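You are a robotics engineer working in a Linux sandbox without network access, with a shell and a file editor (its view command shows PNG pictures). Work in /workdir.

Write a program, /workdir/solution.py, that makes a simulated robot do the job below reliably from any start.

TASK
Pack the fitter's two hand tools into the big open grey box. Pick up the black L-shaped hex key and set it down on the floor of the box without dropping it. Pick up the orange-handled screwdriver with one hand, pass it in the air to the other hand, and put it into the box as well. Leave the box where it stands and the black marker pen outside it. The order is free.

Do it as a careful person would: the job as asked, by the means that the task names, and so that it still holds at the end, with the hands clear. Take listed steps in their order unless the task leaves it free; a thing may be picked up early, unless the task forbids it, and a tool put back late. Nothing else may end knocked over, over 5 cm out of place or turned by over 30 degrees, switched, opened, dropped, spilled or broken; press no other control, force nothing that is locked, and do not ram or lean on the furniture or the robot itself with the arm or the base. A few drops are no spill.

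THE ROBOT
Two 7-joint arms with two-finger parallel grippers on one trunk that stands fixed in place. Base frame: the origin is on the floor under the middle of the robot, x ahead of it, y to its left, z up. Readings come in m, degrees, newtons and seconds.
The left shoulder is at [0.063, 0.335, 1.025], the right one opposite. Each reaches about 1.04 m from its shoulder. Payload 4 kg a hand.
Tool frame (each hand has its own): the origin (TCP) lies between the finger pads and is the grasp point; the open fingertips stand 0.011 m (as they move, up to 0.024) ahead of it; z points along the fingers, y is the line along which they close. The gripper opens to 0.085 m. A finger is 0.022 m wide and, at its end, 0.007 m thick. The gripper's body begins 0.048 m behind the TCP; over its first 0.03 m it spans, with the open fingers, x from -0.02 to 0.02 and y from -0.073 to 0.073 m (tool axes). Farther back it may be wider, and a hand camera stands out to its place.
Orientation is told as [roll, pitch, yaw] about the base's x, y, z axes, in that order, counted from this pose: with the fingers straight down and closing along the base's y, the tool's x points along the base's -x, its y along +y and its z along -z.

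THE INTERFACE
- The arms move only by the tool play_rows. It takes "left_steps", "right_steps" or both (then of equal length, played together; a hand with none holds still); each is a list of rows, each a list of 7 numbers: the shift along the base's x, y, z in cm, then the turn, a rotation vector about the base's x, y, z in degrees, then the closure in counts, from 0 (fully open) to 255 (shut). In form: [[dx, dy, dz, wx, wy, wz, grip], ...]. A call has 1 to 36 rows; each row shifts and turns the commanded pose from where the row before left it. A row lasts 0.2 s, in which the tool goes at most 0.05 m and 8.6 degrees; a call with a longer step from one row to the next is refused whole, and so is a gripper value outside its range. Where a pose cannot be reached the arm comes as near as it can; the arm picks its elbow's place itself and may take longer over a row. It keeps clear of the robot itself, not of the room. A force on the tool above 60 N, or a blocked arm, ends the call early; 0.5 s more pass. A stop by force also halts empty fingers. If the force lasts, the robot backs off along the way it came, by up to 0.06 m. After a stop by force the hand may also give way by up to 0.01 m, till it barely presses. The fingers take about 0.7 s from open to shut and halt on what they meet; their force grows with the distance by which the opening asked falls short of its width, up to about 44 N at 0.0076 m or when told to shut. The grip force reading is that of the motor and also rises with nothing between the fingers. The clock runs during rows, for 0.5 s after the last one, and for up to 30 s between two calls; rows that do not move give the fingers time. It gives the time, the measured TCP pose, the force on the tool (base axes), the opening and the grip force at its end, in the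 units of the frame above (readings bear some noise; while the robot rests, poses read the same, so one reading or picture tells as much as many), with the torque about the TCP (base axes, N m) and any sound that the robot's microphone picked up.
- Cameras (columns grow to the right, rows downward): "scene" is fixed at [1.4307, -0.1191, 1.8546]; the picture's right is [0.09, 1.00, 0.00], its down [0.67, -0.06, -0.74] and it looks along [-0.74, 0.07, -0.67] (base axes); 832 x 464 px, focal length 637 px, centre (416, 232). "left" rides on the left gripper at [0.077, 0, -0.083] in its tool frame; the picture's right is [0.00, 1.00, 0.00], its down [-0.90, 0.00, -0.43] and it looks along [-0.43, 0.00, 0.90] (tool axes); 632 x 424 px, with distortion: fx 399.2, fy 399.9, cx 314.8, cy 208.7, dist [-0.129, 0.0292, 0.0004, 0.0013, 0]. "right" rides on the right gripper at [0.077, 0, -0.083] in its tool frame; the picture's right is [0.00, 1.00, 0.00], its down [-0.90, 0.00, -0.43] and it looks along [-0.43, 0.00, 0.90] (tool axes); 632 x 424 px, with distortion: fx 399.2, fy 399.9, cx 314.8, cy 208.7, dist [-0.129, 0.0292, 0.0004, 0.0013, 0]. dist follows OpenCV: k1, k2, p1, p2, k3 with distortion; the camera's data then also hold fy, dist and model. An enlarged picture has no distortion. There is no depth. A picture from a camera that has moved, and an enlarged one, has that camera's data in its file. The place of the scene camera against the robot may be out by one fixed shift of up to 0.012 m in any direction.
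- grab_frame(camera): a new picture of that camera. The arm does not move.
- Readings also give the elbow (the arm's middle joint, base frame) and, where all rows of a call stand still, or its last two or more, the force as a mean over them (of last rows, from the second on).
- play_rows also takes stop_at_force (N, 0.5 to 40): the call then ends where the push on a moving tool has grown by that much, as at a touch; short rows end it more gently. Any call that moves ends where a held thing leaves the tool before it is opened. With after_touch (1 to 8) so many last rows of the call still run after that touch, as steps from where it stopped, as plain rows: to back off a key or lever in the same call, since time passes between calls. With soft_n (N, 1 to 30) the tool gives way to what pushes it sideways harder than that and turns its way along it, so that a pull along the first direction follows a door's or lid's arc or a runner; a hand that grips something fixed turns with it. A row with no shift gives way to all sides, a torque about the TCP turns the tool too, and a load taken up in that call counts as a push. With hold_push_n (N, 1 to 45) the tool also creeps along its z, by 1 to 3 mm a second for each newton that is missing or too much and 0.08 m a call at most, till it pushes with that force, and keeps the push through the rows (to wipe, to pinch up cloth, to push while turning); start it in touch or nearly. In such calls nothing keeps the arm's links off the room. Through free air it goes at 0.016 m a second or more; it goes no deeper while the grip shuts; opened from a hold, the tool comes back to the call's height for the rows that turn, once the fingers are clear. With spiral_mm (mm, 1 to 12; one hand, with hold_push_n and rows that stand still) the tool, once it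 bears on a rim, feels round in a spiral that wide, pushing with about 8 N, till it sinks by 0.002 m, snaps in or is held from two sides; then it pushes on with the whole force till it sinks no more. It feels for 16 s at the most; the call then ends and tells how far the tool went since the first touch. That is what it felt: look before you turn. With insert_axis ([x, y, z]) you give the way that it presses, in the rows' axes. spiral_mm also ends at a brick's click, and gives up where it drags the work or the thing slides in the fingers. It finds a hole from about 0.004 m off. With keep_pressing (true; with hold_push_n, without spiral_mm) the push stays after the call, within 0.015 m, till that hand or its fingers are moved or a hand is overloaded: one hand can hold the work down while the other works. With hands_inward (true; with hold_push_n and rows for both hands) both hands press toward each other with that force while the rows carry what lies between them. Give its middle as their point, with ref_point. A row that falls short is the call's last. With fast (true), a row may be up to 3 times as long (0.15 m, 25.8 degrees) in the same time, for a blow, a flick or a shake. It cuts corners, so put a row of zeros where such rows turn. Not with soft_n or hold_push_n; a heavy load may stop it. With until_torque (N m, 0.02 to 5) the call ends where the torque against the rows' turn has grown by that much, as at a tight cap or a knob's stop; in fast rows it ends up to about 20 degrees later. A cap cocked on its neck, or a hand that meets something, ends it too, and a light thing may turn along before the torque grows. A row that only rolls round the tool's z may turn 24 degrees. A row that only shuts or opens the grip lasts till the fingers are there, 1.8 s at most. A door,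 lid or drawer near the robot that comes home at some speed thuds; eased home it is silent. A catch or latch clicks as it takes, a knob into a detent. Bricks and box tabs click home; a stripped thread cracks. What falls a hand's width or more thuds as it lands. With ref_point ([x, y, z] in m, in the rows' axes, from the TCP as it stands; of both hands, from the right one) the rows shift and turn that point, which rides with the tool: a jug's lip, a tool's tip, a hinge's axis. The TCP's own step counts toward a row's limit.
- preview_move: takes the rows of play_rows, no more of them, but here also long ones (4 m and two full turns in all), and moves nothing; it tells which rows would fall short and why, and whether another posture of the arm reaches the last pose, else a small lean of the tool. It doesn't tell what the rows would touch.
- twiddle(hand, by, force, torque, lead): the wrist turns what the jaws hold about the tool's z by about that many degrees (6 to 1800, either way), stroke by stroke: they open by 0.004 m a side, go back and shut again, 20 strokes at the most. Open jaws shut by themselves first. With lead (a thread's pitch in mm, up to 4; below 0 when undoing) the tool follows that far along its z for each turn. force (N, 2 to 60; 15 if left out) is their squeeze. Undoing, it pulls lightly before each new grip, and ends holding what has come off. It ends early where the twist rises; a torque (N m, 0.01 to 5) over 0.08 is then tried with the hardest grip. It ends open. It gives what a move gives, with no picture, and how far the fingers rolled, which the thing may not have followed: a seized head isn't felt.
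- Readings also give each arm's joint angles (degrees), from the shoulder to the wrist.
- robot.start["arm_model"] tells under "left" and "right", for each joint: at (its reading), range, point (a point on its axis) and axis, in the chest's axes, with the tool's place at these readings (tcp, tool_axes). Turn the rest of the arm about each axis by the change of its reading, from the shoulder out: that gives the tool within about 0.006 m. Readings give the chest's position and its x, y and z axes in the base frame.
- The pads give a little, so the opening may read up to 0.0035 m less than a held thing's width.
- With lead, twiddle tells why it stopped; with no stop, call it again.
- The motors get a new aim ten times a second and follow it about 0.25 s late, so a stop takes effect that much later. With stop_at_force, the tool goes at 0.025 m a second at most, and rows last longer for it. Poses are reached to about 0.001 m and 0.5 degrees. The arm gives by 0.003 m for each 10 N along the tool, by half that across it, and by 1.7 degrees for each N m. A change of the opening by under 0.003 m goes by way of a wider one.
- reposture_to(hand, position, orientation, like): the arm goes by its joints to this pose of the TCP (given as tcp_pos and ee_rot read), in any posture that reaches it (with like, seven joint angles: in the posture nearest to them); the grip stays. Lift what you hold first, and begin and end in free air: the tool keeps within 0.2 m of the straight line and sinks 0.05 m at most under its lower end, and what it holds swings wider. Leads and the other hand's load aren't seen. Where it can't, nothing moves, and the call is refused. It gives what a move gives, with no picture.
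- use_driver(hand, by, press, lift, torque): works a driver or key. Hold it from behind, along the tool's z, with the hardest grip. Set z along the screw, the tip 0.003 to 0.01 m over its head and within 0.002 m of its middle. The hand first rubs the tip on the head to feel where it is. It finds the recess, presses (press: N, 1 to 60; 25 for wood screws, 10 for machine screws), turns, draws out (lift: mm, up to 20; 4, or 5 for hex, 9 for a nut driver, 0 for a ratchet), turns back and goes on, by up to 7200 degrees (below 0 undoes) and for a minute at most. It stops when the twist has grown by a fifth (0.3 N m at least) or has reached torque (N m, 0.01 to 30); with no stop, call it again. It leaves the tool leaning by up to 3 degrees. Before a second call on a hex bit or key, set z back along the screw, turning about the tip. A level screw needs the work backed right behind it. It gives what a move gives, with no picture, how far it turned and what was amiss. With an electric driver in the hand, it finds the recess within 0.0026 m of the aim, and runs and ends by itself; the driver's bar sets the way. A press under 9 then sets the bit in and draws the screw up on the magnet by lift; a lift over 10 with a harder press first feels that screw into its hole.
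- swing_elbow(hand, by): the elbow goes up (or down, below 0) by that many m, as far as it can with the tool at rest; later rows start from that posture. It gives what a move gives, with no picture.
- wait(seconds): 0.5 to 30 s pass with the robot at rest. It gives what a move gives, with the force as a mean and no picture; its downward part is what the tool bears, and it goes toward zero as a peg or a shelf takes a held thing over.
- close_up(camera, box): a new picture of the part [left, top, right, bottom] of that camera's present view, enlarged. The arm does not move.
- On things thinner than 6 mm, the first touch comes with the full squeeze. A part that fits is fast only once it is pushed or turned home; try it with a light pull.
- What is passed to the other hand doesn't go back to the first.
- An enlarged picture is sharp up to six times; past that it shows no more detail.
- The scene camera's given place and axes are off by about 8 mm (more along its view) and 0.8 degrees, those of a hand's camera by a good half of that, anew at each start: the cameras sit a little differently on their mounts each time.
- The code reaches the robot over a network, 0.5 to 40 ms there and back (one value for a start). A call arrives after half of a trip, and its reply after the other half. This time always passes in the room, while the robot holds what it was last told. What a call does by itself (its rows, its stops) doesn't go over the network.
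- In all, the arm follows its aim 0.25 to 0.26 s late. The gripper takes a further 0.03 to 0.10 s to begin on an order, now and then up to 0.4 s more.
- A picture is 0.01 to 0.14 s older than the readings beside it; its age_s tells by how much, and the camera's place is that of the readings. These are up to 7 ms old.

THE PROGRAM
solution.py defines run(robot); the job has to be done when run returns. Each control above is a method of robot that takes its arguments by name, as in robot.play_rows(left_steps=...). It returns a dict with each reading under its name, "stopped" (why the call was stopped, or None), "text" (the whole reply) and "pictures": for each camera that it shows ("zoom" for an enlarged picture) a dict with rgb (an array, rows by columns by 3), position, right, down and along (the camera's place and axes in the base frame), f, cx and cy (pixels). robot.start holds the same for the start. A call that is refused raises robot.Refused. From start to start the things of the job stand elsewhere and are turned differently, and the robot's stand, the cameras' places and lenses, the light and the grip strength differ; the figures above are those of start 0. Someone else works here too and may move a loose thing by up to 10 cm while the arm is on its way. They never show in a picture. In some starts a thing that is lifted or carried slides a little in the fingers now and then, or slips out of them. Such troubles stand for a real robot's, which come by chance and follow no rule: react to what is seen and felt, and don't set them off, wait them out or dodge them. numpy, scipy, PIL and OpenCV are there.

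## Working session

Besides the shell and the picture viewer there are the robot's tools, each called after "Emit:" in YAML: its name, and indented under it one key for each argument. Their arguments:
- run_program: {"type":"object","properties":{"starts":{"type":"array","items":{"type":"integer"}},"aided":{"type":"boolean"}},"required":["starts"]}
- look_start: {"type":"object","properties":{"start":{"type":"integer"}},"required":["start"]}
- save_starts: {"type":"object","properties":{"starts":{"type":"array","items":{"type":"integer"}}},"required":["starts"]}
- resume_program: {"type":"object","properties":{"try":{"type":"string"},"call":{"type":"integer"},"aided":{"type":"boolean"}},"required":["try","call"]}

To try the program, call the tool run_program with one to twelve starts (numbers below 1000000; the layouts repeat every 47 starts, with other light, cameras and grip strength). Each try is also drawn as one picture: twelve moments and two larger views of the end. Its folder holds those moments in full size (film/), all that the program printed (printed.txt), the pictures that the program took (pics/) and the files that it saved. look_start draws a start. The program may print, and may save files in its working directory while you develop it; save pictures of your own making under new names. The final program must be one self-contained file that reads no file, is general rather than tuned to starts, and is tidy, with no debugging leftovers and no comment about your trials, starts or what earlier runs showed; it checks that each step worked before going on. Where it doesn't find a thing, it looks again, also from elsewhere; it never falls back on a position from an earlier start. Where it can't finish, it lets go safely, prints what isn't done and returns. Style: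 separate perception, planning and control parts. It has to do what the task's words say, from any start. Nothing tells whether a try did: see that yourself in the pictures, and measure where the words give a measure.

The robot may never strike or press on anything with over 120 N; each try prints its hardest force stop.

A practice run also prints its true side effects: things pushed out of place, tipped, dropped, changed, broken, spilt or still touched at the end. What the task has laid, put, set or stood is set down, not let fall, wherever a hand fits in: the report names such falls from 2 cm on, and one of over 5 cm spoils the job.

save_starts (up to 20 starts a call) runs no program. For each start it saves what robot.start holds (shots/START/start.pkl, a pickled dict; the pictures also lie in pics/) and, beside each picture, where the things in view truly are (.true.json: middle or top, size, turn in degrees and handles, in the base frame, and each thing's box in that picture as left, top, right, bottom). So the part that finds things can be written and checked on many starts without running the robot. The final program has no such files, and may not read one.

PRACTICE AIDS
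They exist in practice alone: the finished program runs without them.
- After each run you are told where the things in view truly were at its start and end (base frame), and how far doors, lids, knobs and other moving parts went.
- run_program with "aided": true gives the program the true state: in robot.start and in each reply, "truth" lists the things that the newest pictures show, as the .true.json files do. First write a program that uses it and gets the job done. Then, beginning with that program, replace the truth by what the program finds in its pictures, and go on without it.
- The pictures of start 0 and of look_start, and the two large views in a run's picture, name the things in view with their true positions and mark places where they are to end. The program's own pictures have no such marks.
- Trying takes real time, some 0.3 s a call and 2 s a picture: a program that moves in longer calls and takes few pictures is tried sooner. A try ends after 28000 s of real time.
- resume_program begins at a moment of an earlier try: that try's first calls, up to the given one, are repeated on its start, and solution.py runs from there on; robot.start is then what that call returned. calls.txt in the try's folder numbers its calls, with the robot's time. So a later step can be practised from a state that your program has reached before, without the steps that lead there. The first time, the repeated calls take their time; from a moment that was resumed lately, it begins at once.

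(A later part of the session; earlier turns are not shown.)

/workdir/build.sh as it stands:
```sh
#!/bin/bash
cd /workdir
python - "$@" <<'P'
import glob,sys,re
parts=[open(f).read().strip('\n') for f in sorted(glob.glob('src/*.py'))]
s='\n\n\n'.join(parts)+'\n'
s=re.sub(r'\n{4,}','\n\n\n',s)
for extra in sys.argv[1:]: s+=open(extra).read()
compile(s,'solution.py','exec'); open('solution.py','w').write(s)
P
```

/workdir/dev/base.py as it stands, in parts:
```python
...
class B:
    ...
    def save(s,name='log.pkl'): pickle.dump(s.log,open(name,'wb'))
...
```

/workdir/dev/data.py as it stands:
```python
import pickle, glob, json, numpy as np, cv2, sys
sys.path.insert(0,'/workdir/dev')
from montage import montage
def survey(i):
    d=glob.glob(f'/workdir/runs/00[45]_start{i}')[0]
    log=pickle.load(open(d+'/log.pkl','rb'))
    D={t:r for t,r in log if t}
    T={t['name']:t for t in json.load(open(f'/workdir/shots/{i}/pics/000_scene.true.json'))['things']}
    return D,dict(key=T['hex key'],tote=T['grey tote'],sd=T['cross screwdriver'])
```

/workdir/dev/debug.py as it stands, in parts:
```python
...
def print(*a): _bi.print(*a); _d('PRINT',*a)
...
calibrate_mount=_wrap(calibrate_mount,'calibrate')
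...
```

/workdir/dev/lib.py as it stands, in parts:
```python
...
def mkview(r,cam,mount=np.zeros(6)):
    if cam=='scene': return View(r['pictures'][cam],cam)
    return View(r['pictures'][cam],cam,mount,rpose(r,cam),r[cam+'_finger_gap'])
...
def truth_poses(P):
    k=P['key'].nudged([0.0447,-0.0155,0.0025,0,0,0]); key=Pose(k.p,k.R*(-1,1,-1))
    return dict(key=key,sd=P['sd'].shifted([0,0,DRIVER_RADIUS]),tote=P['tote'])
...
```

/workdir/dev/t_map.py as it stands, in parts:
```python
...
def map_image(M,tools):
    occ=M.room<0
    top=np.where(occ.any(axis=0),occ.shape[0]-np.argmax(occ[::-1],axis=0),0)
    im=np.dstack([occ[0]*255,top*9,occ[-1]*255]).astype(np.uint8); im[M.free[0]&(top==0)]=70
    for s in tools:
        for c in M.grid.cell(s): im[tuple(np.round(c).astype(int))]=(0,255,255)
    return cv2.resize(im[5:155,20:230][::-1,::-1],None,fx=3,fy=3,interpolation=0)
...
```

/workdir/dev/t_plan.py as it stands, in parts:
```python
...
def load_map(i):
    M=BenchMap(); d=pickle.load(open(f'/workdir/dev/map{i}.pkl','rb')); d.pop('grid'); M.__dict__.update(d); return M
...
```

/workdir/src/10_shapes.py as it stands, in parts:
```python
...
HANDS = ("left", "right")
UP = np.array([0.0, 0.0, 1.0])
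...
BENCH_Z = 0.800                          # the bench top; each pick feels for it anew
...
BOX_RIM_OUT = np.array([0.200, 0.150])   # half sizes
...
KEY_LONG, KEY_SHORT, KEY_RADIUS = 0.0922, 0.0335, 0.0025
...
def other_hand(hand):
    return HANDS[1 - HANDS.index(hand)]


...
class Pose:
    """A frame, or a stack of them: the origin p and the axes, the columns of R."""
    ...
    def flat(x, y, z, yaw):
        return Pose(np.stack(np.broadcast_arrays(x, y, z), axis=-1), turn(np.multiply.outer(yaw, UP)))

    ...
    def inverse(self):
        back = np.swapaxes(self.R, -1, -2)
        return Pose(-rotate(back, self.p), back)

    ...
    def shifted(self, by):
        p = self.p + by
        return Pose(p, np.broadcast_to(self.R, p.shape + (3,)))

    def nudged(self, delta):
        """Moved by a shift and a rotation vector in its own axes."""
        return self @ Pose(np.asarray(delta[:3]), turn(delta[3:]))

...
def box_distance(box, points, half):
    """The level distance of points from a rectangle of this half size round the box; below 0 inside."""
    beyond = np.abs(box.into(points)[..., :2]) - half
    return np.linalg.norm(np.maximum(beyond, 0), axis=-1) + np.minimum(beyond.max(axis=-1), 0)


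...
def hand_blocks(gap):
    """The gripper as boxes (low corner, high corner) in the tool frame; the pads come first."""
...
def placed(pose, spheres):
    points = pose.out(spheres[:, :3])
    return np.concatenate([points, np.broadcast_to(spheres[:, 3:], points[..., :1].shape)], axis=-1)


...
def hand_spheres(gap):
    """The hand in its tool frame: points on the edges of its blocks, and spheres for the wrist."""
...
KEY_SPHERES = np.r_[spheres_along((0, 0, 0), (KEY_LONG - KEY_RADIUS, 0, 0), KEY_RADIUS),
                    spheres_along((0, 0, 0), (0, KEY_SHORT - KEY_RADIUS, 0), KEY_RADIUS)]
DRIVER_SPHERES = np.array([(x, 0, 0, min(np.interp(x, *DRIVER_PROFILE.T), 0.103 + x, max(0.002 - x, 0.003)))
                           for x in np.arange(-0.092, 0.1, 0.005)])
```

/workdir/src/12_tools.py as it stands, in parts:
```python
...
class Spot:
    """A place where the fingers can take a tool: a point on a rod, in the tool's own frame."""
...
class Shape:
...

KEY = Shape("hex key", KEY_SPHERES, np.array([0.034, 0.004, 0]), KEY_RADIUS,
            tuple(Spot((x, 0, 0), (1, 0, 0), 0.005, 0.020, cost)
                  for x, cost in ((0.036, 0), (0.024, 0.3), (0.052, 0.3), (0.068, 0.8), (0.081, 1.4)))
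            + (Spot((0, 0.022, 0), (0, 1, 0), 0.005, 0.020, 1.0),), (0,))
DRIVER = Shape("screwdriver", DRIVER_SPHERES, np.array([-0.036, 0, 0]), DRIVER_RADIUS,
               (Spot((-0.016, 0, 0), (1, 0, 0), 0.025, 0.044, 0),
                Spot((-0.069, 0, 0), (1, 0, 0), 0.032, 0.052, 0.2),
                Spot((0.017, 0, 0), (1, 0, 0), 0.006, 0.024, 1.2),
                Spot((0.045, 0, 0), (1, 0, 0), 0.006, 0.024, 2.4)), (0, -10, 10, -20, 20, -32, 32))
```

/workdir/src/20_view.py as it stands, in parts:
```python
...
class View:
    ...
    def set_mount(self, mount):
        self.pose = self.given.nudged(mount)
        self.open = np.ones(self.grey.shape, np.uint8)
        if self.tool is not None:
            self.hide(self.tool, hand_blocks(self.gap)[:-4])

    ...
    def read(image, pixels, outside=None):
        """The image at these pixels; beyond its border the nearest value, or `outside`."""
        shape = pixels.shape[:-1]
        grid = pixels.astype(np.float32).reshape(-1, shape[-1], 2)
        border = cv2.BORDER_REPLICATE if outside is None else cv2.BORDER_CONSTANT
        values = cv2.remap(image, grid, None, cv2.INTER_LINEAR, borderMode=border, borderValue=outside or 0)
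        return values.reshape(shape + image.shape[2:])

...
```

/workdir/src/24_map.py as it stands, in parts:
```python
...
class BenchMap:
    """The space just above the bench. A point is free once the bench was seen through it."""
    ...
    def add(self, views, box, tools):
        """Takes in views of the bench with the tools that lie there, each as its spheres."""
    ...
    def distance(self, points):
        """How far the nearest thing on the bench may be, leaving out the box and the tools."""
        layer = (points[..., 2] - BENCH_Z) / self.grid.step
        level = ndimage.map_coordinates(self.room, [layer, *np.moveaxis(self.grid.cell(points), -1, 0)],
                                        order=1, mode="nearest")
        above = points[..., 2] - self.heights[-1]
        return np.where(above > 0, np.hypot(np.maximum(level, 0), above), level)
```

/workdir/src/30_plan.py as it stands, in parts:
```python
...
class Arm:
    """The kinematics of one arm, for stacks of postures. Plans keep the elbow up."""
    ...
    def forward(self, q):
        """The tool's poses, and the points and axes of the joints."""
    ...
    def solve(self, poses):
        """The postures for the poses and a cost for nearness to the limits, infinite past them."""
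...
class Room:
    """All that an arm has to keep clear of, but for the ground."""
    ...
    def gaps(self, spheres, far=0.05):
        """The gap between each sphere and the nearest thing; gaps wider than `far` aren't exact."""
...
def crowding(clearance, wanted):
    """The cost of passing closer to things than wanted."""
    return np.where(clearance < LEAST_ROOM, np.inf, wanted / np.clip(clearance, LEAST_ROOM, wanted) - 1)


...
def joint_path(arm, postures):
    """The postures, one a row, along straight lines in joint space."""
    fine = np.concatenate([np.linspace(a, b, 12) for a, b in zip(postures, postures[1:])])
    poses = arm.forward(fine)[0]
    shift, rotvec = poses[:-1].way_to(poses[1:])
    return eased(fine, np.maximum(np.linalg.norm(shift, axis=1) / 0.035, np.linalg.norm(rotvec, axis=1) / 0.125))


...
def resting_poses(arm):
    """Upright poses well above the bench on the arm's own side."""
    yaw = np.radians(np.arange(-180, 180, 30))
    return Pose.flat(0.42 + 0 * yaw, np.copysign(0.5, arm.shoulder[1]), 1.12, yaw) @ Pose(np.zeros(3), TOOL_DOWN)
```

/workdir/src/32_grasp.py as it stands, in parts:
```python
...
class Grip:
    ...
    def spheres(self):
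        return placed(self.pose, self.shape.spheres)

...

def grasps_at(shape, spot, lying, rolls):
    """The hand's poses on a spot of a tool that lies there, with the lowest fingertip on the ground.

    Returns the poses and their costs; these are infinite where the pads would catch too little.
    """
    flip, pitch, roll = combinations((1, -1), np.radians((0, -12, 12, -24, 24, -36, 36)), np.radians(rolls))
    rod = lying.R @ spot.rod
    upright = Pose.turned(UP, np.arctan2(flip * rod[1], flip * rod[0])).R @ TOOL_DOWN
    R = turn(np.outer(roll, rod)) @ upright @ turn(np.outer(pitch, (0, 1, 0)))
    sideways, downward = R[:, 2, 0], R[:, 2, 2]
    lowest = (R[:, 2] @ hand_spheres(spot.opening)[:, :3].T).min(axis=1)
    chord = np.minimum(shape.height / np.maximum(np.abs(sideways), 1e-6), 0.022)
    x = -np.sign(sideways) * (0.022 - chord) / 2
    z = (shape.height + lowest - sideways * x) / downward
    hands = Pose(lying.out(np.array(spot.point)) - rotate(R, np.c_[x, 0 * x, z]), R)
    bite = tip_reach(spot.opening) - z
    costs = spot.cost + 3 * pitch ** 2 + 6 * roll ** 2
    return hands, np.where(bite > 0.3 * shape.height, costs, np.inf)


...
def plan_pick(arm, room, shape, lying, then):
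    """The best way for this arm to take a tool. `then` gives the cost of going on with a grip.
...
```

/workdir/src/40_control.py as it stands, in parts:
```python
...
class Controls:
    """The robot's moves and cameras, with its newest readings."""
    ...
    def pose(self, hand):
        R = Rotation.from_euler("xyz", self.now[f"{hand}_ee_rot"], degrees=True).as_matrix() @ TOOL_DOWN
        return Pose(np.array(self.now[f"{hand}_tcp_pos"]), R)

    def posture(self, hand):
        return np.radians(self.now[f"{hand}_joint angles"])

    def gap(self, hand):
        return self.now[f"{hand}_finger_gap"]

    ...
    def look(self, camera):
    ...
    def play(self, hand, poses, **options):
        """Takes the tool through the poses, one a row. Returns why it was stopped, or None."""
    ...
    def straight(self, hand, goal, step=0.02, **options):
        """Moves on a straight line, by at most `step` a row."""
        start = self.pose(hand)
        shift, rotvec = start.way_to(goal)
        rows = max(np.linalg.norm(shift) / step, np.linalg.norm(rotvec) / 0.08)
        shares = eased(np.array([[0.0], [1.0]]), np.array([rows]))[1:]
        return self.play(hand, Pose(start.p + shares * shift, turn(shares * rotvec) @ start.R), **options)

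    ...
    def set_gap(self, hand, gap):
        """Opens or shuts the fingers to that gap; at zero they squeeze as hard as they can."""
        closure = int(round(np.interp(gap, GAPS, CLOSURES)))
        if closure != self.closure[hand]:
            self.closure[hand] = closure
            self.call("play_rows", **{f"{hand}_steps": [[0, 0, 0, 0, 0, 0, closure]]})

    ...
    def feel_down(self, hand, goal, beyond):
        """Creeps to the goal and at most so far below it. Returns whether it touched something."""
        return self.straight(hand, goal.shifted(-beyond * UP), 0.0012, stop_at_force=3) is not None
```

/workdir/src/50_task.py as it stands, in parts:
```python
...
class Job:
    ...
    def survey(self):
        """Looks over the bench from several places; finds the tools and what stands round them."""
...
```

View /workdir/dev/a.png

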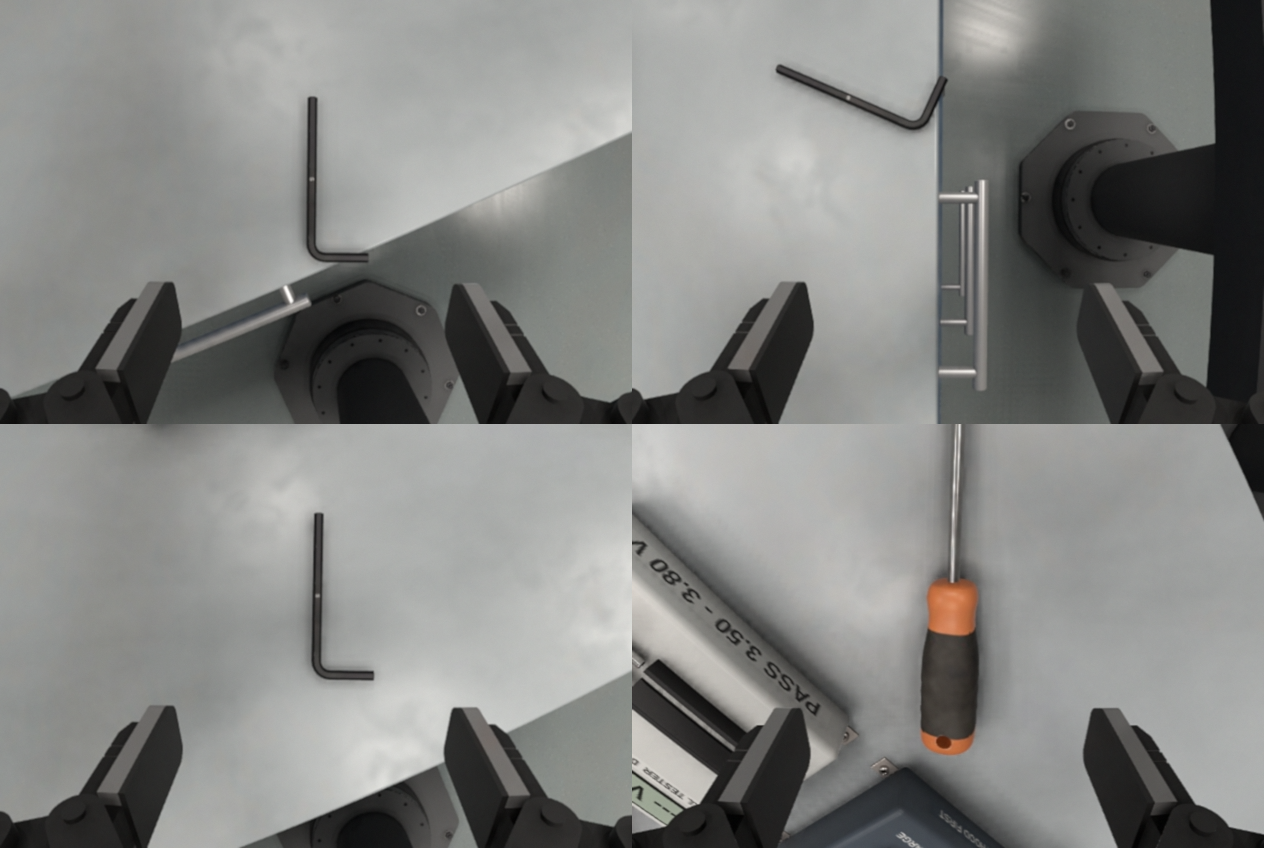

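```bash
cd /workdir; cat > dev/ex_pinch.py <<'P'


def _key_truth():
    t=_TRUTH['hex key']; k=Pose.flat(*t['centre'][:2],0.8,np.radians(t['yaw'])).nudged([0.0447,-0.0155,0.0025,0,0,0]); return Pose(k.p,k.R*(-1,1,-1)),t
def _run(robot):
    c=Controls(robot); arms={h:Arm(robot.start,h) for h in HANDS}
    c.look('scene'); key,t=_key_truth(); print(t)
    hand='right' if key.p[1]<0 else 'left'; arm=arms[hand]
    room=Room(None,None)
    o=other_hand(hand); q,s=arms[o].solve(resting_poses(arms[o])); c.play(o,arms[o].forward(joint_path(arms[o],[c.posture(o),q[np.argmin(s)]]))[0])
    spot=KEY.spots[0]; first=True
    for pi,clear in [(0,None),(0,.001),(0,.002),(0,.003),(3,None),(3,.0007),(3,.0014),(4,None),(4,.0007),(4,.0014),(1,None),(1,.001),(5,None),(6,None),(3,None),(4,None),(3,-.001),(4,-.001),(0,-.001)]:
        key,t=_key_truth()
        hands,_=grasps_at(KEY,spot,key,(0,)); q,s=arm.solve(hands)
        if first: flip=0 if s[0]<s[7] else 7
        g=hands[flip+pi]
        if not np.isfinite(s[flip+pi]): print('skip',pi); continue
        e=g.shifted(0.06*UP)
        if first:
            qq=arm.solve(g.shifted(0.25*UP)[None])[0][0]; c.play(hand,arm.forward(joint_path(arm,[c.posture(hand),qq]))[0]); first=False
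        c.set_gap(hand,.02); c.straight(hand,e); c.straight(hand,g.shifted(.006*UP)); tch=c.feel_down(hand,g,.004); z0=c.pose(hand).p[2]
        if clear is not None: c.straight(hand,c.pose(hand).shifted(clear*UP),.002)
        z1=c.pose(hand).p[2]; f1=c.now[hand+'_wrist_force'][2]
        c.set_gap(hand,0); z2=c.pose(hand).p[2]; g2=c.gap(hand); f2=c.now[hand+'_wrist_force'][2]
        c.straight(hand,c.pose(hand).shifted(.015*UP),.005); g3=c.gap(hand)
        c.look(hand); t1=_key_truth()[1]
        c.straight(hand,c.pose(hand).shifted(-.014*UP),.005); c.set_gap(hand,.02); c.straight(hand,e); c.look(hand); t2=_key_truth()[1]
        print(f"pitch {[0,-12,12,-24,24,-36,36][pi]} clear {clear} touch {tch} dz {1000*(z0-g.p[2]):.1f} rise {1000*(z1-z0):.1f} F{f1} shutrise {1000*(z2-z1):.1f} F{f2} gap {g2} {g3} held z {t1['centre'][2]} tilt {t1.get('tilt')} moved {np.round(1000*(np.array(t2['centre'])-t['centre']))}")
P
./build.sh dev/debug.py dev/ex_pinch.py; python - <<'P'
exec(open('/workdir/dev/lib.py').read())
for i in range(20):
    D,T=survey(i); print(i,{k:(T[k]['centre'][:2],T[k]['yaw']) for k in ('key','sd','tote')})
print(T['key'])
P
```

```text
0 {'key': ([0.62, -0.122], 160.0), 'sd': ([0.55, -0.283], -34.0), 'tote': ([0.631, 0.15], 0.0)}
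1 {'key': ([0.669, -0.284], 16.0), 'sd': ([0.498, -0.318], -102.0), 'tote': ([0.712, 0.133], -85.0)}
2 {'key': ([0.548, -0.167], 75.0), 'sd': ([0.632, -0.368], -53.0), 'tote': ([0.832, 0.169], -12.0)}
3 {'key': ([0.546, -0.19], 69.0), 'sd': ([0.633, -0.351], 153.0), 'tote': ([0.734, 0.148], 174.0)}
4 {'key': ([0.628, -0.421], 86.0), 'sd': ([0.563, -0.411], 86.0), 'tote': ([0.619, 0.091], 70.0)}
5 {'key': ([0.635, -0.203], -27.0), 'sd': ([0.602, -0.002], 72.0), 'tote': ([0.8, 0.27], 0.0)}
6 {'key': ([0.636, -0.289], 123.0), 'sd': ([0.516, -0.236], -94.0), 'tote': ([0.687, 0.174], -73.0)}
7 {'key': ([0.668, -0.075], -151.0), 'sd': ([0.474, -0.188], -103.0), 'tote': ([0.61, 0.153], 7.0)}
8 {'key': ([0.691, -0.079], 24.0), 'sd': ([0.593, -0.235], 92.0), 'tote': ([0.901, 0.159], 168.0)}
9 {'key': ([0.665, -0.319], 123.0), 'sd': ([0.563, -0.333], 97.0), 'tote': ([0.768, 0.113], -152.0)}
10 {'key': ([0.52, -0.138], -3.0), 'sd': ([0.491, -0.406], -45.0), 'tote': ([0.785, 0.13], 74.0)}
11 {'key': ([0.601, -0.203], 171.0), 'sd': ([0.683, -0.39], 115.0), 'tote': ([0.915, 0.204], -33.0)}
12 {'key': ([0.628, -0.14], 153.0), 'sd': ([0.486, -0.31], -83.0), 'tote': ([0.547, 0.149], -93.0)}
13 {'key': ([0.668, -0.115], -60.0), 'sd': ([0.576, -0.423], 79.0), 'tote': ([0.848, 0.178], -3.0)}
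14 {'key': ([0.465, -0.067], 156.0), 'sd': ([0.572, -0.363], -131.0), 'tote': ([0.939, 0.25], 89.0)}
15 {'key': ([0.679, -0.319], -61.0), 'sd': ([0.578, -0.282], -97.0), 'tote': ([0.968, 0.081], 5.0)}
16 {'key': ([0.696, -0.261], 68.0), 'sd': ([0.498, -0.308], -83.0), 'tote': ([0.766, 0.085], 90.0)}
17 {'key': ([0.699, 0.014], 135.0), 'sd': ([0.573, -0.175], 160.0), 'tote': ([0.854, 0.275], -8.0)}
18 {'key': ([0.575, -0.162], -175.0), 'sd': ([0.585, -0.48], 17.0), 'tote': ([0.812, 0.144], -175.0)}
19 {'key': ([0.597, 0.011], -29.0), 'sd': ([0.519, -0.292], -155.0), 'tote': ([0.7, 0.231], 0.0)}
{'name': 'hex key', 'centre': [0.597, 0.011, 0.802], 'size': [0.095, 0.036, 0.005], 'yaw': -29.0, 'tilt': 0, 'foot_top_z': [0.8, 0.805], 'handles': [[0.581, 0.002, 0.802]], 'box': [374, 262, 408, 306]}
```

Emit:
run_program:
  starts: [2]
  aided: true

```text
start 2: the program ran to its end; ended at 282 s after 206 calls; force stops 0; side effects: none; picture: runs/009_start2/film.png
truly, at the start (base frame, m): hex key middle [0.548, -0.167, 0.802], turned 75.0 degrees; grey tote middle [0.832, 0.169, 0.89], turned -12.0 degrees; cross screwdriver middle [0.632, -0.368, 0.815], turned -53.0 degrees
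truly, at the end (base frame, m): hex key middle [0.553, -0.168, 0.802], turned 75.0 degrees; grey tote middle [0.832, 0.169, 0.89], turned -12.0 degrees; cross screwdriver middle [0.632, -0.368, 0.815], turned -53.0 degrees; amber charger hood middle [0.818, -0.177, 0.873], turned to -0.0 degrees (shut 0.0, open 80.0); red charger probe middle [0.818, -0.229, 0.856], slid to 0.0 (shut 0.0, open 0.013); orange charge button middle [0.82, -0.298, 0.845], slid to -0.0 (shut 0.0, open 0.003); top left drawer middle [0.701, 0.027, 0.647], slid to 0.0 (shut 0.0, open 0.38); black charge dial middle [0.897, -0.278, 0.849], turned to 0.0 degrees (shut 0.0, open 90.0); red tester probe middle [0.822, -0.52, 0.856], slid to 0.0 (shut 0.0, open 0.013)
truly, parts that move: amber charger hood turns from 0 (shut) to 80 (open) degrees: -0 at the start, -0 to -0 on the way, -0 at the end; red charger probe slides from 0 (shut) to 13 (open) mm: 0 at the start, 0 to 0 on the way, 0 at the end; orange charge button slides from 0 (shut) to 3 (open) mm: -0 at the start, -0 to -0 on the way, -0 at the end; black charge dial turns from 0 (shut) to 90 (open) degrees: 0 at the start, 0 to 0 on the way, 0 at the end; top left drawer slides from 0 (shut) to 380 (open) mm: 0 at the start, 0 to 0 on the way, 0 at the end; red tester probe slides from 0 (shut) to 13 (open) mm: 0 at the start, 0 to 0 on the way, 0 at the end; middle left drawer slides from 0 (shut) to 380 (open) mm: 0 at the start, 0 to 0 on the way, 0 at the end
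 'tilt': 0, 'foot_top_z': [0.8, 0.805], 'handles': [[0.56, -0.18, 0.802]]}
pitch 0 clear None touch True dz -0.1 rise 0.0 F1.0 shutrise 0.1 F0.6 gap 0.0059 0.0059 held z 0.816 tilt 0 moved [1. 1. 0.]
pitch 0 clear 0.001 touch True dz -0.4 rise 1.1 F0.2 shutrise 3.4 F6.2 gap 0.0001 0.0001 held z 0.802 tilt 0 moved [0. 0. 0.]
pitch 0 clear 0.002 touch True dz -0.3 rise 2.2 F-0.4 shutrise 2.2 F4.9 gap 0.0 0.0 held z 0.802 tilt 0 moved [1. 1. 0.]
pitch 0 clear 0.003 touch True dz -0.5 rise 4.2 F-0.5 shutrise 0.6 F1.0 gap 0.0002 0.0002 held z 0.802 tilt 0 moved [1. 0. 0.]
pitch -24 clear None touch True dz -0.2 rise 0.0 F0.6 shutrise 0.1 F0.0 gap 0.0059 0.0059 held z 0.818 tilt 0 moved [0. 0. 0.]
pitch -24 clear 0.0007 touch True dz -0.3 rise 0.1 F0.0 shutrise 0.0 F-0.3 gap 0.0059 0.0059 held z 0.818 tilt 0 moved [1. 0. 0.]
pitch -24 clear 0.0014 touch True dz -0.2 rise 1.1 F0.3 shutrise 3.2 F3.6 gap 0.0 0.0 held z 0.802 tilt 0 moved [-8.  3.  0.]
pitch 24 clear None touch True dz -0.4 rise 0.0 F0.2 shutrise 0.2 F0.5 gap 0.0059 0.0059 held z 0.817 tilt 0 moved [0. 0. 0.]
pitch 24 clear 0.0007 touch True dz -0.5 rise 1.1 F0.0 shutrise 3.3 F6.0 gap 0.0 0.0 held z 0.802 tilt 0 moved [ 1. -1.  0.]
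pitch 24 clear 0.0014 touch True dz -0.3 rise 1.1 F-0.5 shutrise 3.6 F5.3 gap 0.0001 0.0001 held z 0.802 tilt 0 moved [-11.   2.   0.]
pitch -12 clear None touch True dz -0.2 rise 0.0 F0.7 shutrise 0.5 F1.5 gap 0.006 0.0056 held z 0.812 tilt 16 moved [13. -3.  0.]
pitch -12 clear 0.001 touch True dz -0.2 rise 1.0 F0.0 shutrise 3.1 F4.8 gap 0.0002 0.0002 held z 0.802 tilt 0 moved [ 1. -1.  0.]
pitch -36 clear None touch True dz -0.2 rise 0.0 F1.0 shutrise 0.1 F-0.2 gap 0.0057 0.0057 held z 0.818 tilt 0 moved [1. 0. 0.]
pitch 36 clear None touch True dz -0.2 rise 0.0 F0.5 shutrise 0.1 F1.2 gap 0.0057 0.0057 held z 0.817 tilt 0 moved [0. 0. 0.]
pitch -24 clear None touch True dz -0.5 rise 0.0 F0.1 shutrise 0.1 F0.1 gap 0.006 0.006 held z 0.817 tilt 0 moved [ 1. -1.  0.]
pitch 24 clear None touch True dz -0.2 rise 0.0 F0.9 shutrise 0.1 F-0.9 gap 0.0062 0.0062 held z 0.817 tilt 1 moved [1. 0. 0.]
pitch -24 clear -0.001 touch True dz -0.4 rise 0.0 F3.4 shutrise 0.0 F2.4 gap 0.006 0.006 held z 0.817 tilt 0 moved [ 1. -1.  0.]
pitch 24 clear -0.001 touch True dz -0.2 rise -0.1 F3.1 shutrise 0.1 F3.2 gap 0.006 0.006 held z 0.817 tilt 0 moved [1. 0. 0.]
pitch 0 clear -0.001 touch True dz -0.5 rise 0.0 F2.3 shutrise 0.1 F2.7 gap 0.0063 0.0063 held z 0.816 tilt 0 moved [ 0. -1.  0.]
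```

```bash
cd /workdir; cat dev/t_map.py dev/t_plan.py | head -70; python - <<'P'
from PIL import Image
import glob
fs=sorted(glob.glob('runs/008_start16/pics/*_right.png'))[1:5]
print(fs)
im=Image.new('RGB',(1264,848))
for i,f in enumerate(fs): im.paste(Image.open(f),((i%2)*632,(i//2)*424))
im.save('dev/a.png')
P
```

```text
exec(open('/workdir/dev/lib.py').read())
import time
def map_image(M,tools):
    occ=M.room<0
    top=np.where(occ.any(axis=0),occ.shape[0]-np.argmax(occ[::-1],axis=0),0)
    im=np.dstack([occ[0]*255,top*9,occ[-1]*255]).astype(np.uint8); im[M.free[0]&(top==0)]=70
    for s in tools:
        for c in M.grid.cell(s): im[tuple(np.round(c).astype(int))]=(0,255,255)
    return cv2.resize(im[5:155,20:230][::-1,::-1],None,fx=3,fy=3,interpolation=0)
if __name__=='__main__':
  ims=[];lab=[]
  for i in map(int,sys.argv[1:]):
    V,P=cal_views(i); T=truth_poses(P)
    M=BenchMap(); t=time.time()
    tools=[placed(T['key'],KEY_SPHERES),placed(T['sd'],DRIVER_SPHERES)]
    M.add([V[k] for k in ('ra','rb','rc','rd')],T['tote'],tools)
    print(i,M.front,time.time()-t)
    pickle.dump(M.__dict__|{'grid':None,'room':M.room.astype(np.float32)},open(f'/workdir/dev/map{i}.pkl','wb'))
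    ims.append(map_image(M,tools)); lab.append(i)
  montage(ims,'dev/a.png',5,.6,lab)
exec(open('/workdir/dev/lib.py').read())
import time
def load_map(i):
    M=BenchMap(); d=pickle.load(open(f'/workdir/dev/map{i}.pkl','rb')); d.pop('grid'); M.__dict__.update(d); return M
def lean(P): return np.degrees(np.arccos(-P.R[2,2]))
def desc(a): return 'none' if a is None else '%s c%.2f p%s lean%.0f q%s'%(a.hand[0],a.cost,a.goal.p.round(3),lean(a.goal),np.degrees(a.posture).round().astype(int))
if __name__=='__main__':
  print(len(hand_spheres(.02)))
  for i in map(int,sys.argv[1:]):
    D,_=survey(i); V,P=cal_views(i); T=truth_poses(P); M=load_map(i)
    A={h:Arm(D['start'],h) for h in HANDS}
    room=Room(M,T['tote'])
    print('==',i,T['tote'].p[:2],np.degrees(T['tote'].yaw).round())
    t=time.time(); best=None
    for h in HANDS:
        r=plan_pick(A[h],room.including(placed(T['sd'],DRIVER_SPHERES)),KEY,T['key'],lambda h,g:0)
        if r:
            g=grip_from(KEY,r[1],r[0].goal,T['key']); t=time.time(); p=plan_packing(A[h],room,g)
            print(' key',desc(r[0]),r[1].point,'->',desc(p),round(time.time()-t,1))
    r=plan_pick(A['right'],room,DRIVER,T['sd'],lambda h,g:0); print(' sd',desc(r[0]),r[1].point)
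    g=grip_from(DRIVER,r[1],r[0].goal,T['sd'])
    for c,tk in taking_grips(g)[:2]:
        t=time.time(); p=plan_packing(A['left'],room,tk); t1=time.time(); m=plan_meeting(A['right'],A['left'],room,g,tk)
        print('  put',desc(p),round(t1-t,1),round(time.time()-t1,1)); print('  meet',m and desc(m[0]),m and desc(m[1]))
['runs/008_start16/pics/011_right.png', 'runs/008_start16/pics/013_right.png', 'runs/008_start16/pics/016_right.png', 'runs/008_start16/pics/018_right.png']
```

View /workdir/dev/a.png

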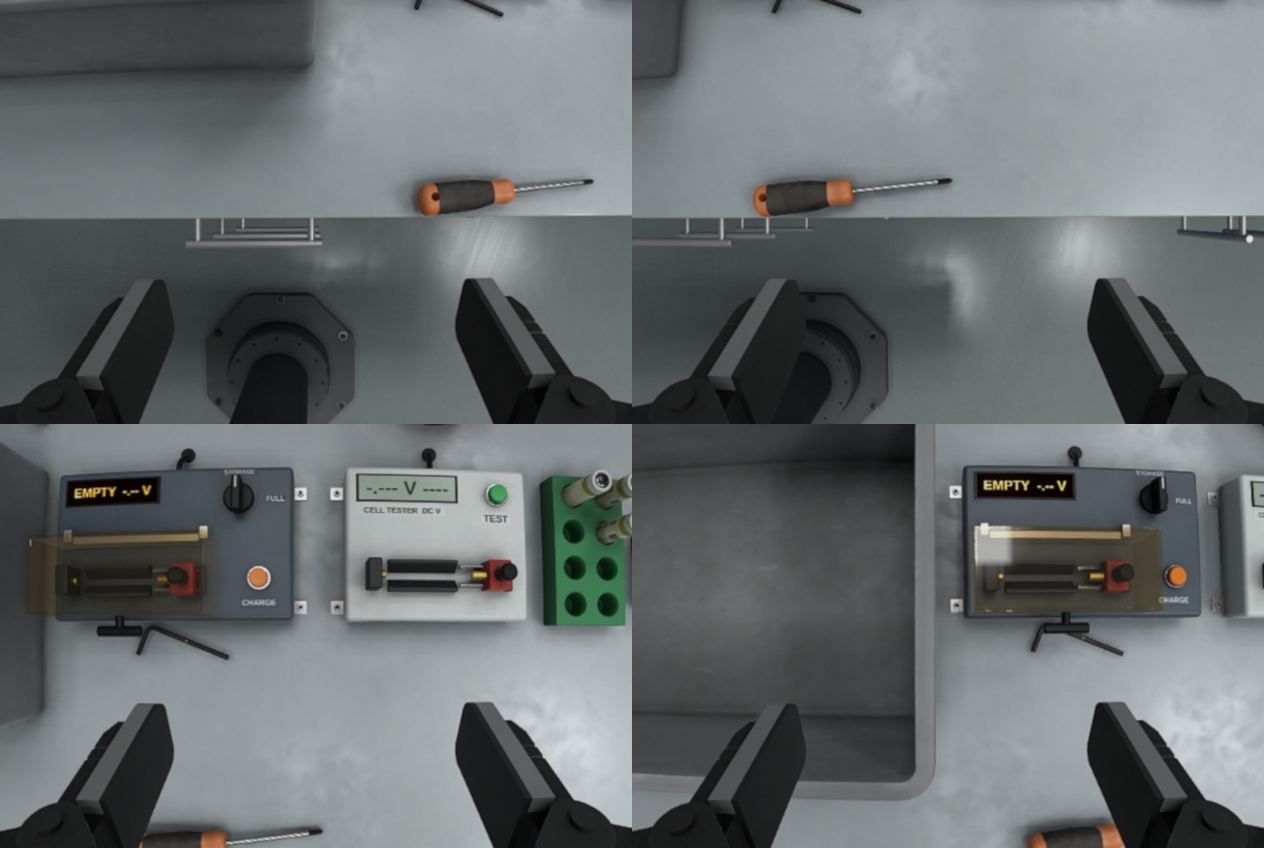

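```bash
cd /workdir; cat >> dev/lib.py <<'P'
def load_run(d):
    if not d.startswith('/'): d=sorted(glob.glob(f'/workdir/runs/{d}'))[-1]
    start,L=pickle.load(open(d+'/log.pkl','rb')); return start,L
def run_views(start,L):
    "all views of a run: (call number, camera, view, stack, truth)"
    out=[(0,h,mkview(start,h),[],start.get('truth')) for h in HANDS]
    for n,(name,k,r,st) in enumerate(L,1):
        if name=='grab_frame': out.append((n,k['camera'],mkview(r,k['camera']),st,r.get('truth')))
    for h in HANDS:
        vs=[o[2] for o in out if o[1]==h and o[2].gap>.08][:6]
        m=calibrate_mount(vs)
        for o in out:
            if o[1]==h and m is not None: o[2].set_mount(m)
    return out
def tposes(truth):
    n={'hex key':'key','cross screwdriver':'sd','grey tote':'tote'}
    return {n[t['name']]:Pose.flat(*t['centre'][:2],0.8,np.radians(t['yaw'])) for t in truth if t['name'] in n}
P
cat > dev/t_16.py <<'P'
exec(open('/workdir/dev/t_map.py').read().split("if __name__")[0])
start,L=load_run('008_start16'); V=run_views(start,L); T=truth_poses(tposes(start['truth']))
M=BenchMap(); tools=[placed(T['key'],KEY_SPHERES),placed(T['sd'],DRIVER_SPHERES)]
M.add([o[2] for o in V if 'survey' in o[3]],T['tote'],tools)
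cv2.imwrite('dev/a.png',cv2.resize(map_image(M,tools),None,fx=1.6,fy=1.6,interpolation=0))
room=Room(M,T['tote'],[tools[1]]); A={h:Arm(start,h) for h in HANDS}
for spot in KEY.spots:
    hands,c=grasps_at(KEY,spot,T['key'],(0,))
    print(spot.point,'gap20',(1000*room.gaps(placed(hands,hand_spheres(.02))).min(axis=1)).round())
    print('   strain r',A['right'].solve(hands)[1].round(1),'l',A['left'].solve(hands)[1].round(1))
P
python dev/t_16.py
```

```text
(0.036, 0, 0) gap20 [ -2.  -3.  -2. -10.  -2. -23.  -2.  -2.  -2.  -3.  -2. -10.  -2. -23.]
   strain r [0.  0.  0.  1.1 0.  inf 0.  0.  0.  0.  0.  1.1 0.  inf] l [inf inf inf inf inf inf inf inf inf inf inf inf inf inf]
(0.024, 0, 0) gap20 [ -3.  -3.  -2. -10.  -2. -23.  -2.  -3.  -2.  -3.  -2. -10.  -2. -23.]
   strain r [ 0.  0.  0. inf  0. inf  0.  0.  0.  0.  0. inf  0. inf] l [inf inf inf inf inf inf inf inf inf inf inf inf inf inf]
(0.052, 0, 0) gap20 [ -2.  -3.  -2. -10.  -2. -23.  -2.  -2.  -2.  -3.  -2. -10.  -2. -23.]
   strain r [0.  0.  0.  0.4 0.  inf 0.  0.  0.  0.  0.  0.4 0.  inf] l [inf inf inf inf inf inf inf inf inf inf inf inf inf inf]
(0.068, 0, 0) gap20 [ -2.  -2.  -2. -10.  -2. -23.  -2.  -2.  -2.  -2.  -2. -10.  -2. -23.]
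   strain r [0.  0.  0.  0.1 0.  inf 0.  0.  0.  0.  0.  0.1 0.  inf] l [inf inf inf inf inf inf inf inf inf inf inf inf inf inf]
(0.081, 0, 0) gap20 [ -2.  -2.  -2. -10.  -2. -23.  -2.  -2.  -2.  -2.  -2. -10.  -2. -23.]
   strain r [ 0.  0.  0.  0.  0. inf  0.  0.  0.  0.  0.  0.  0. inf] l [inf inf inf inf inf inf inf inf inf inf inf inf inf inf]
(0, 0.022, 0) gap20 [ -2.  -3.  -2. -10.  -2. -23.  -2.  -2.  -2.  -3.  -2. -10.  -2. -23.]
   strain r [0.  0.2 0.  inf 0.  inf 0.  0.  0.  0.2 0.  inf 0.  inf] l [inf inf inf inf 0.8 inf 0.  inf inf inf 0.9 inf 0.  inf]
```

View /workdir/dev/a.png

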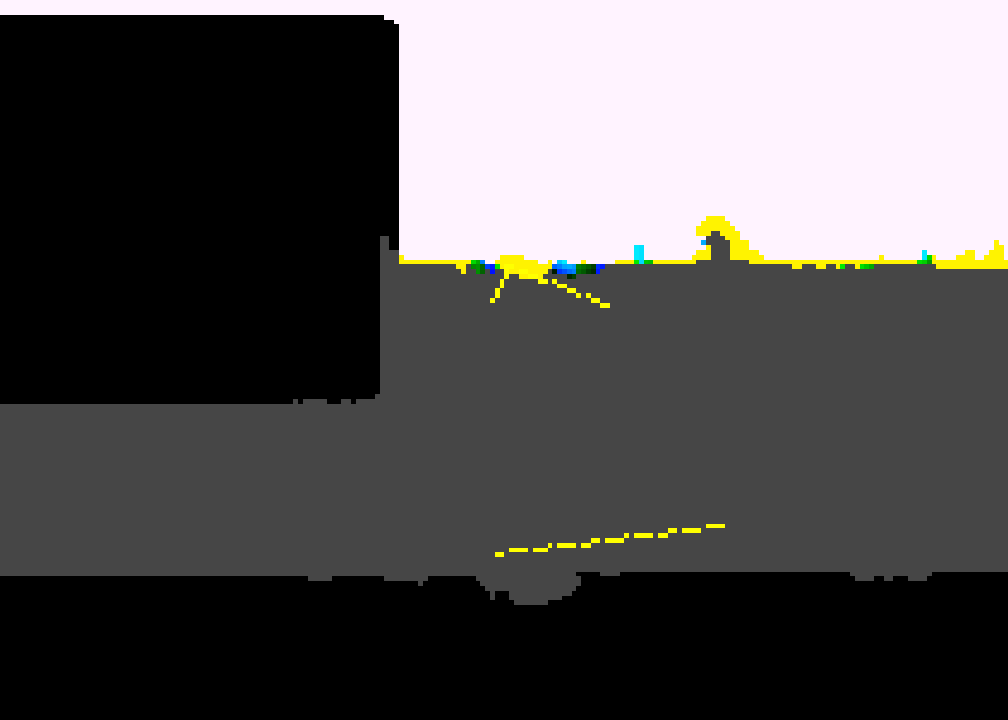

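```bash
cd /workdir; python - <<'P'
import re
s=open('src/12_tools.py').read()
a=s.index('KEY = Shape'); b=s.index('DRIVER = Shape')
s=s[:a]+'''KEY = Shape("hex key", KEY_SPHERES, np.array([0.034, 0.004, 0]), KEY_RADIUS,
            tuple(Spot((x, 0, 0), (1, 0, 0), 0.005, 0.020, cost)
                  for x, cost in ((0.036, 0), (0.024, 0.3), (0.052, 0.3), (0.068, 0.8), (0.083, 1.4), (0.012, 1.6)))
            + tuple(Spot((0, y, 0), (0, 1, 0), 0.005, 0.020, cost)
                    for y, cost in ((0.021, 1.0), (0.027, 1.5), (0.013, 1.5))), (0,))
'''+s[b:]
open('src/12_tools.py','w').write(s)
s=open('src/32_grasp.py').read()
s=s.replace('''def grasps_at(shape''','''def finger_room(hands, spheres, gap):
    """The least gap between the spheres and the hand, for each of the hand's poses."""
    low, high = np.swapaxes(hand_blocks(gap), 0, 1)
    points = hands.inverse().out(spheres[:, :3])[:, :, None]
    outside = np.maximum(np.maximum(low - points, points - high), 0)
    return (np.linalg.norm(outside, axis=-1) - spheres[:, 3:]).min(axis=(1, 2))


def grasps_at(shape''')
s=s.replace("np.radians((0, -12, 12, -24, 24, -36, 36)), np.radians(rolls))","np.radians((0, -12, 12, -24, 24, -34, 34, -44, 44)), np.radians(rolls))")
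s=s.replace('''    costs = spot.cost + 3 * pitch ** 2 + 6 * roll ** 2
''','''    costs = spot.cost + 3 * pitch ** 2 + 6 * roll ** 2
    costs += crowding(finger_room(hands, placed(lying, shape.spheres), spot.opening), 0.006)
''')
open('src/32_grasp.py','w').write(s)
P
cat > dev/t_tight.py <<'P'
exec(open('/workdir/dev/t_plan.py').read().split("if __name__")[0])
from multiprocessing import Pool
which=sys.argv[1]; shape={'key':KEY,'sd':DRIVER}[which]; oshape={'key':DRIVER,'sd':KEY}[which]; oth={'key':'sd','sd':'key'}[which]
def job(i):
    D,TT=survey(i); P={k:Pose.flat(*TT[k]['centre'][:2],0.8,np.radians(TT[k]['yaw'])) for k in TT}; T=truth_poses(P); M=load_map(i)
    A={h:Arm(D['start'],h) for h in HANDS}; room=Room(M,T['tote'],[placed(T[oth],oshape.spheres)])
    rng=np.random.default_rng(i); out=[]
    while len(out)<25:
        p=Pose.flat(rng.uniform(M.front+.01,.8),rng.uniform(-.5,.1),BENCH_Z+shape.height,rng.uniform(-np.pi,np.pi))
        if which=='key': p=Pose(p.p,p.R*(1,-1,-1))
        S=placed(p,shape.spheres); g=room.gaps(S).min()
        if not .005<g<.03 or box_distance(T['tote'],S[:,:3],BOX_RIM_OUT).min()<0 or p.out(shape.middle)[0]<M.front+.01: continue
        plans=[plan_pick(A[h],room,shape,p,lambda h,g:0) for h in HANDS]; plans=[x for x in plans if x]
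        b=min(plans,key=lambda x:x[0].cost) if plans else None
        out.append((i,g,b and b[0].cost,p.p[:2].round(3),round(np.degrees(p.yaw)),M.distance(S[:,:3]).min().round(3),box_distance(T['tote'],S[:,:3],BOX_RIM_OUT).min().round(3)))
    return out
R=sum(Pool(os.cpu_count()).map(job,range(20)),[])
bad=[r for r in R if r[2] is None]; print(len(R),'none',len(bad),'cost>5',sum(1 for r in R if r[2] and r[2]>5))
for r in bad[:25]: print(r[0],'gap %.3f'%r[1],*r[3:])
P
nproc; export OMP_NUM_THREADS=1; time python dev/t_tight.py key; time python dev/t_tight.py sd
sed -i 's/hands,_=grasps_at/hands,_=grasps_at/' dev/t_16.py; python dev/t_16.py | grep gap20
```

```text
2
500 none 23 cost>5 2
0 gap 0.009 [ 0.639 -0.345] -93 0.043 0.343
0 gap 0.009 [ 0.679 -0.071] -120 0.011 0.056
1 gap 0.007 [ 0.682 -0.084] 8 0.051 0.009
1 gap 0.005 [ 0.72  -0.424] 110 0.008 0.269
3 gap 0.016 [ 0.761 -0.09 ] 17 0.018 0.049
3 gap 0.008 [ 0.73  -0.118] 84 0.01 0.025
4 gap 0.014 [ 0.773 -0.058] 36 0.017 0.046
4 gap 0.025 [ 0.774 -0.009] 45 0.027 0.03
5 gap 0.013 [0.62  0.093] -112 0.086 0.017
5 gap 0.008 [0.624 0.057] 140 0.079 0.034
8 gap 0.007 [ 0.624 -0.179] -128 0.151 0.227
9 gap 0.006 [ 0.798 -0.051] -3 0.052 0.009
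10 gap 0.007 [ 0.744 -0.107] 148 0.027 0.01
12 gap 0.017 [0.78  0.054] 137 0.056 0.019
12 gap 0.016 [ 0.724 -0.103] 100 0.03 0.019
12 gap 0.028 [0.755 0.077] -93 0.098 0.031
12 gap 0.008 [ 0.76  -0.083] -155 0.01 0.053
12 gap 0.007 [ 0.697 -0.033] 65 0.083 0.01
12 gap 0.022 [ 0.729 -0.103] 177 0.024 0.043
16 gap 0.008 [ 0.533 -0.333] -118 0.192 0.232
18 gap 0.006 [ 0.696 -0.025] -82 0.023 0.008
18 gap 0.021 [ 0.705 -0.431] -98 0.028 0.406
19 gap 0.008 [ 0.511 -0.329] -175 0.169 0.379
500 none 7 cost>5 3
2 gap 0.009 [ 0.753 -0.226] -80 0.012 0.167
8 gap 0.008 [0.78  0.009] -5 0.078 0.011
9 gap 0.008 [ 0.69 -0.27] -91 0.03 0.07
12 gap 0.010 [ 0.719 -0.021] 92 0.021 0.023
13 gap 0.008 [ 0.693 -0.204] 85 0.022 0.142
18 gap 0.007 [ 0.704 -0.181] 91 0.02 0.066
18 gap 0.008 [ 0.658 -0.045] 174 0.024 0.018
(0.036, 0, 0) gap20 [ -2.  -3.  -2. -10.  -2. -20.  -2. -37.  -2.  -2.  -2.  -3.  -2. -10.  -2. -20.  -2. -37.]
(0.024, 0, 0) gap20 [ -3.  -3.  -2. -10.  -2. -20.  -2. -43.  -2.  -3.  -2.  -3.  -2. -10.  -2. -20.  -2. -43.]
(0.052, 0, 0) gap20 [ -2.  -3.  -2. -10.  -2. -20.  -2. -34.  -2.  -2.  -2.  -3.  -2. -10.  -2. -20.  -2. -34.]
(0.068, 0, 0) gap20 [ -2.  -2.  -2. -10.  -2. -20.  -2. -34.  -2.  -2.  -2.  -2.  -2. -10.  -2. -20.  -2. -34.]
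(0.083, 0, 0) gap20 [ -2.  -2.  -2. -10.  -2. -20.  -2. -34.  -2.  -2.  -2.  -2.  -2. -10.  -2. -20.  -2. -34.]
(0.012, 0, 0) gap20 [ -3.  -3.  -3. -10.  -2. -21.  -2. -43.  -2.  -3.  -3.  -3.  -2. -10.  -2. -21.  -2. -43.]
(0, 0.021, 0) gap20 [ -2.  -3.  -2. -10.  -2. -20.  -2. -34.  -2.  -2.  -2.  -3.  -2. -10.  -2. -20.  -2. -34.]
(0, 0.027, 0) gap20 [ -2.  -3.  -0. -10.   1. -20.   1. -34.   1.  -2.  -0.  -3.   1. -10.   1. -20.   1. -34.]
(0, 0.013, 0) gap20 [ -2.  -3.  -2. -10.  -2. -20.  -2. -34.  -2.  -2.  -2.  -3.  -2. -10.  -2. -20.  -2. -34.]
real	1m4.292s
user	2m1.298s
sys	0m0.662s

real	0m45.110s
user	1m22.499s
sys	0m0.617s
```

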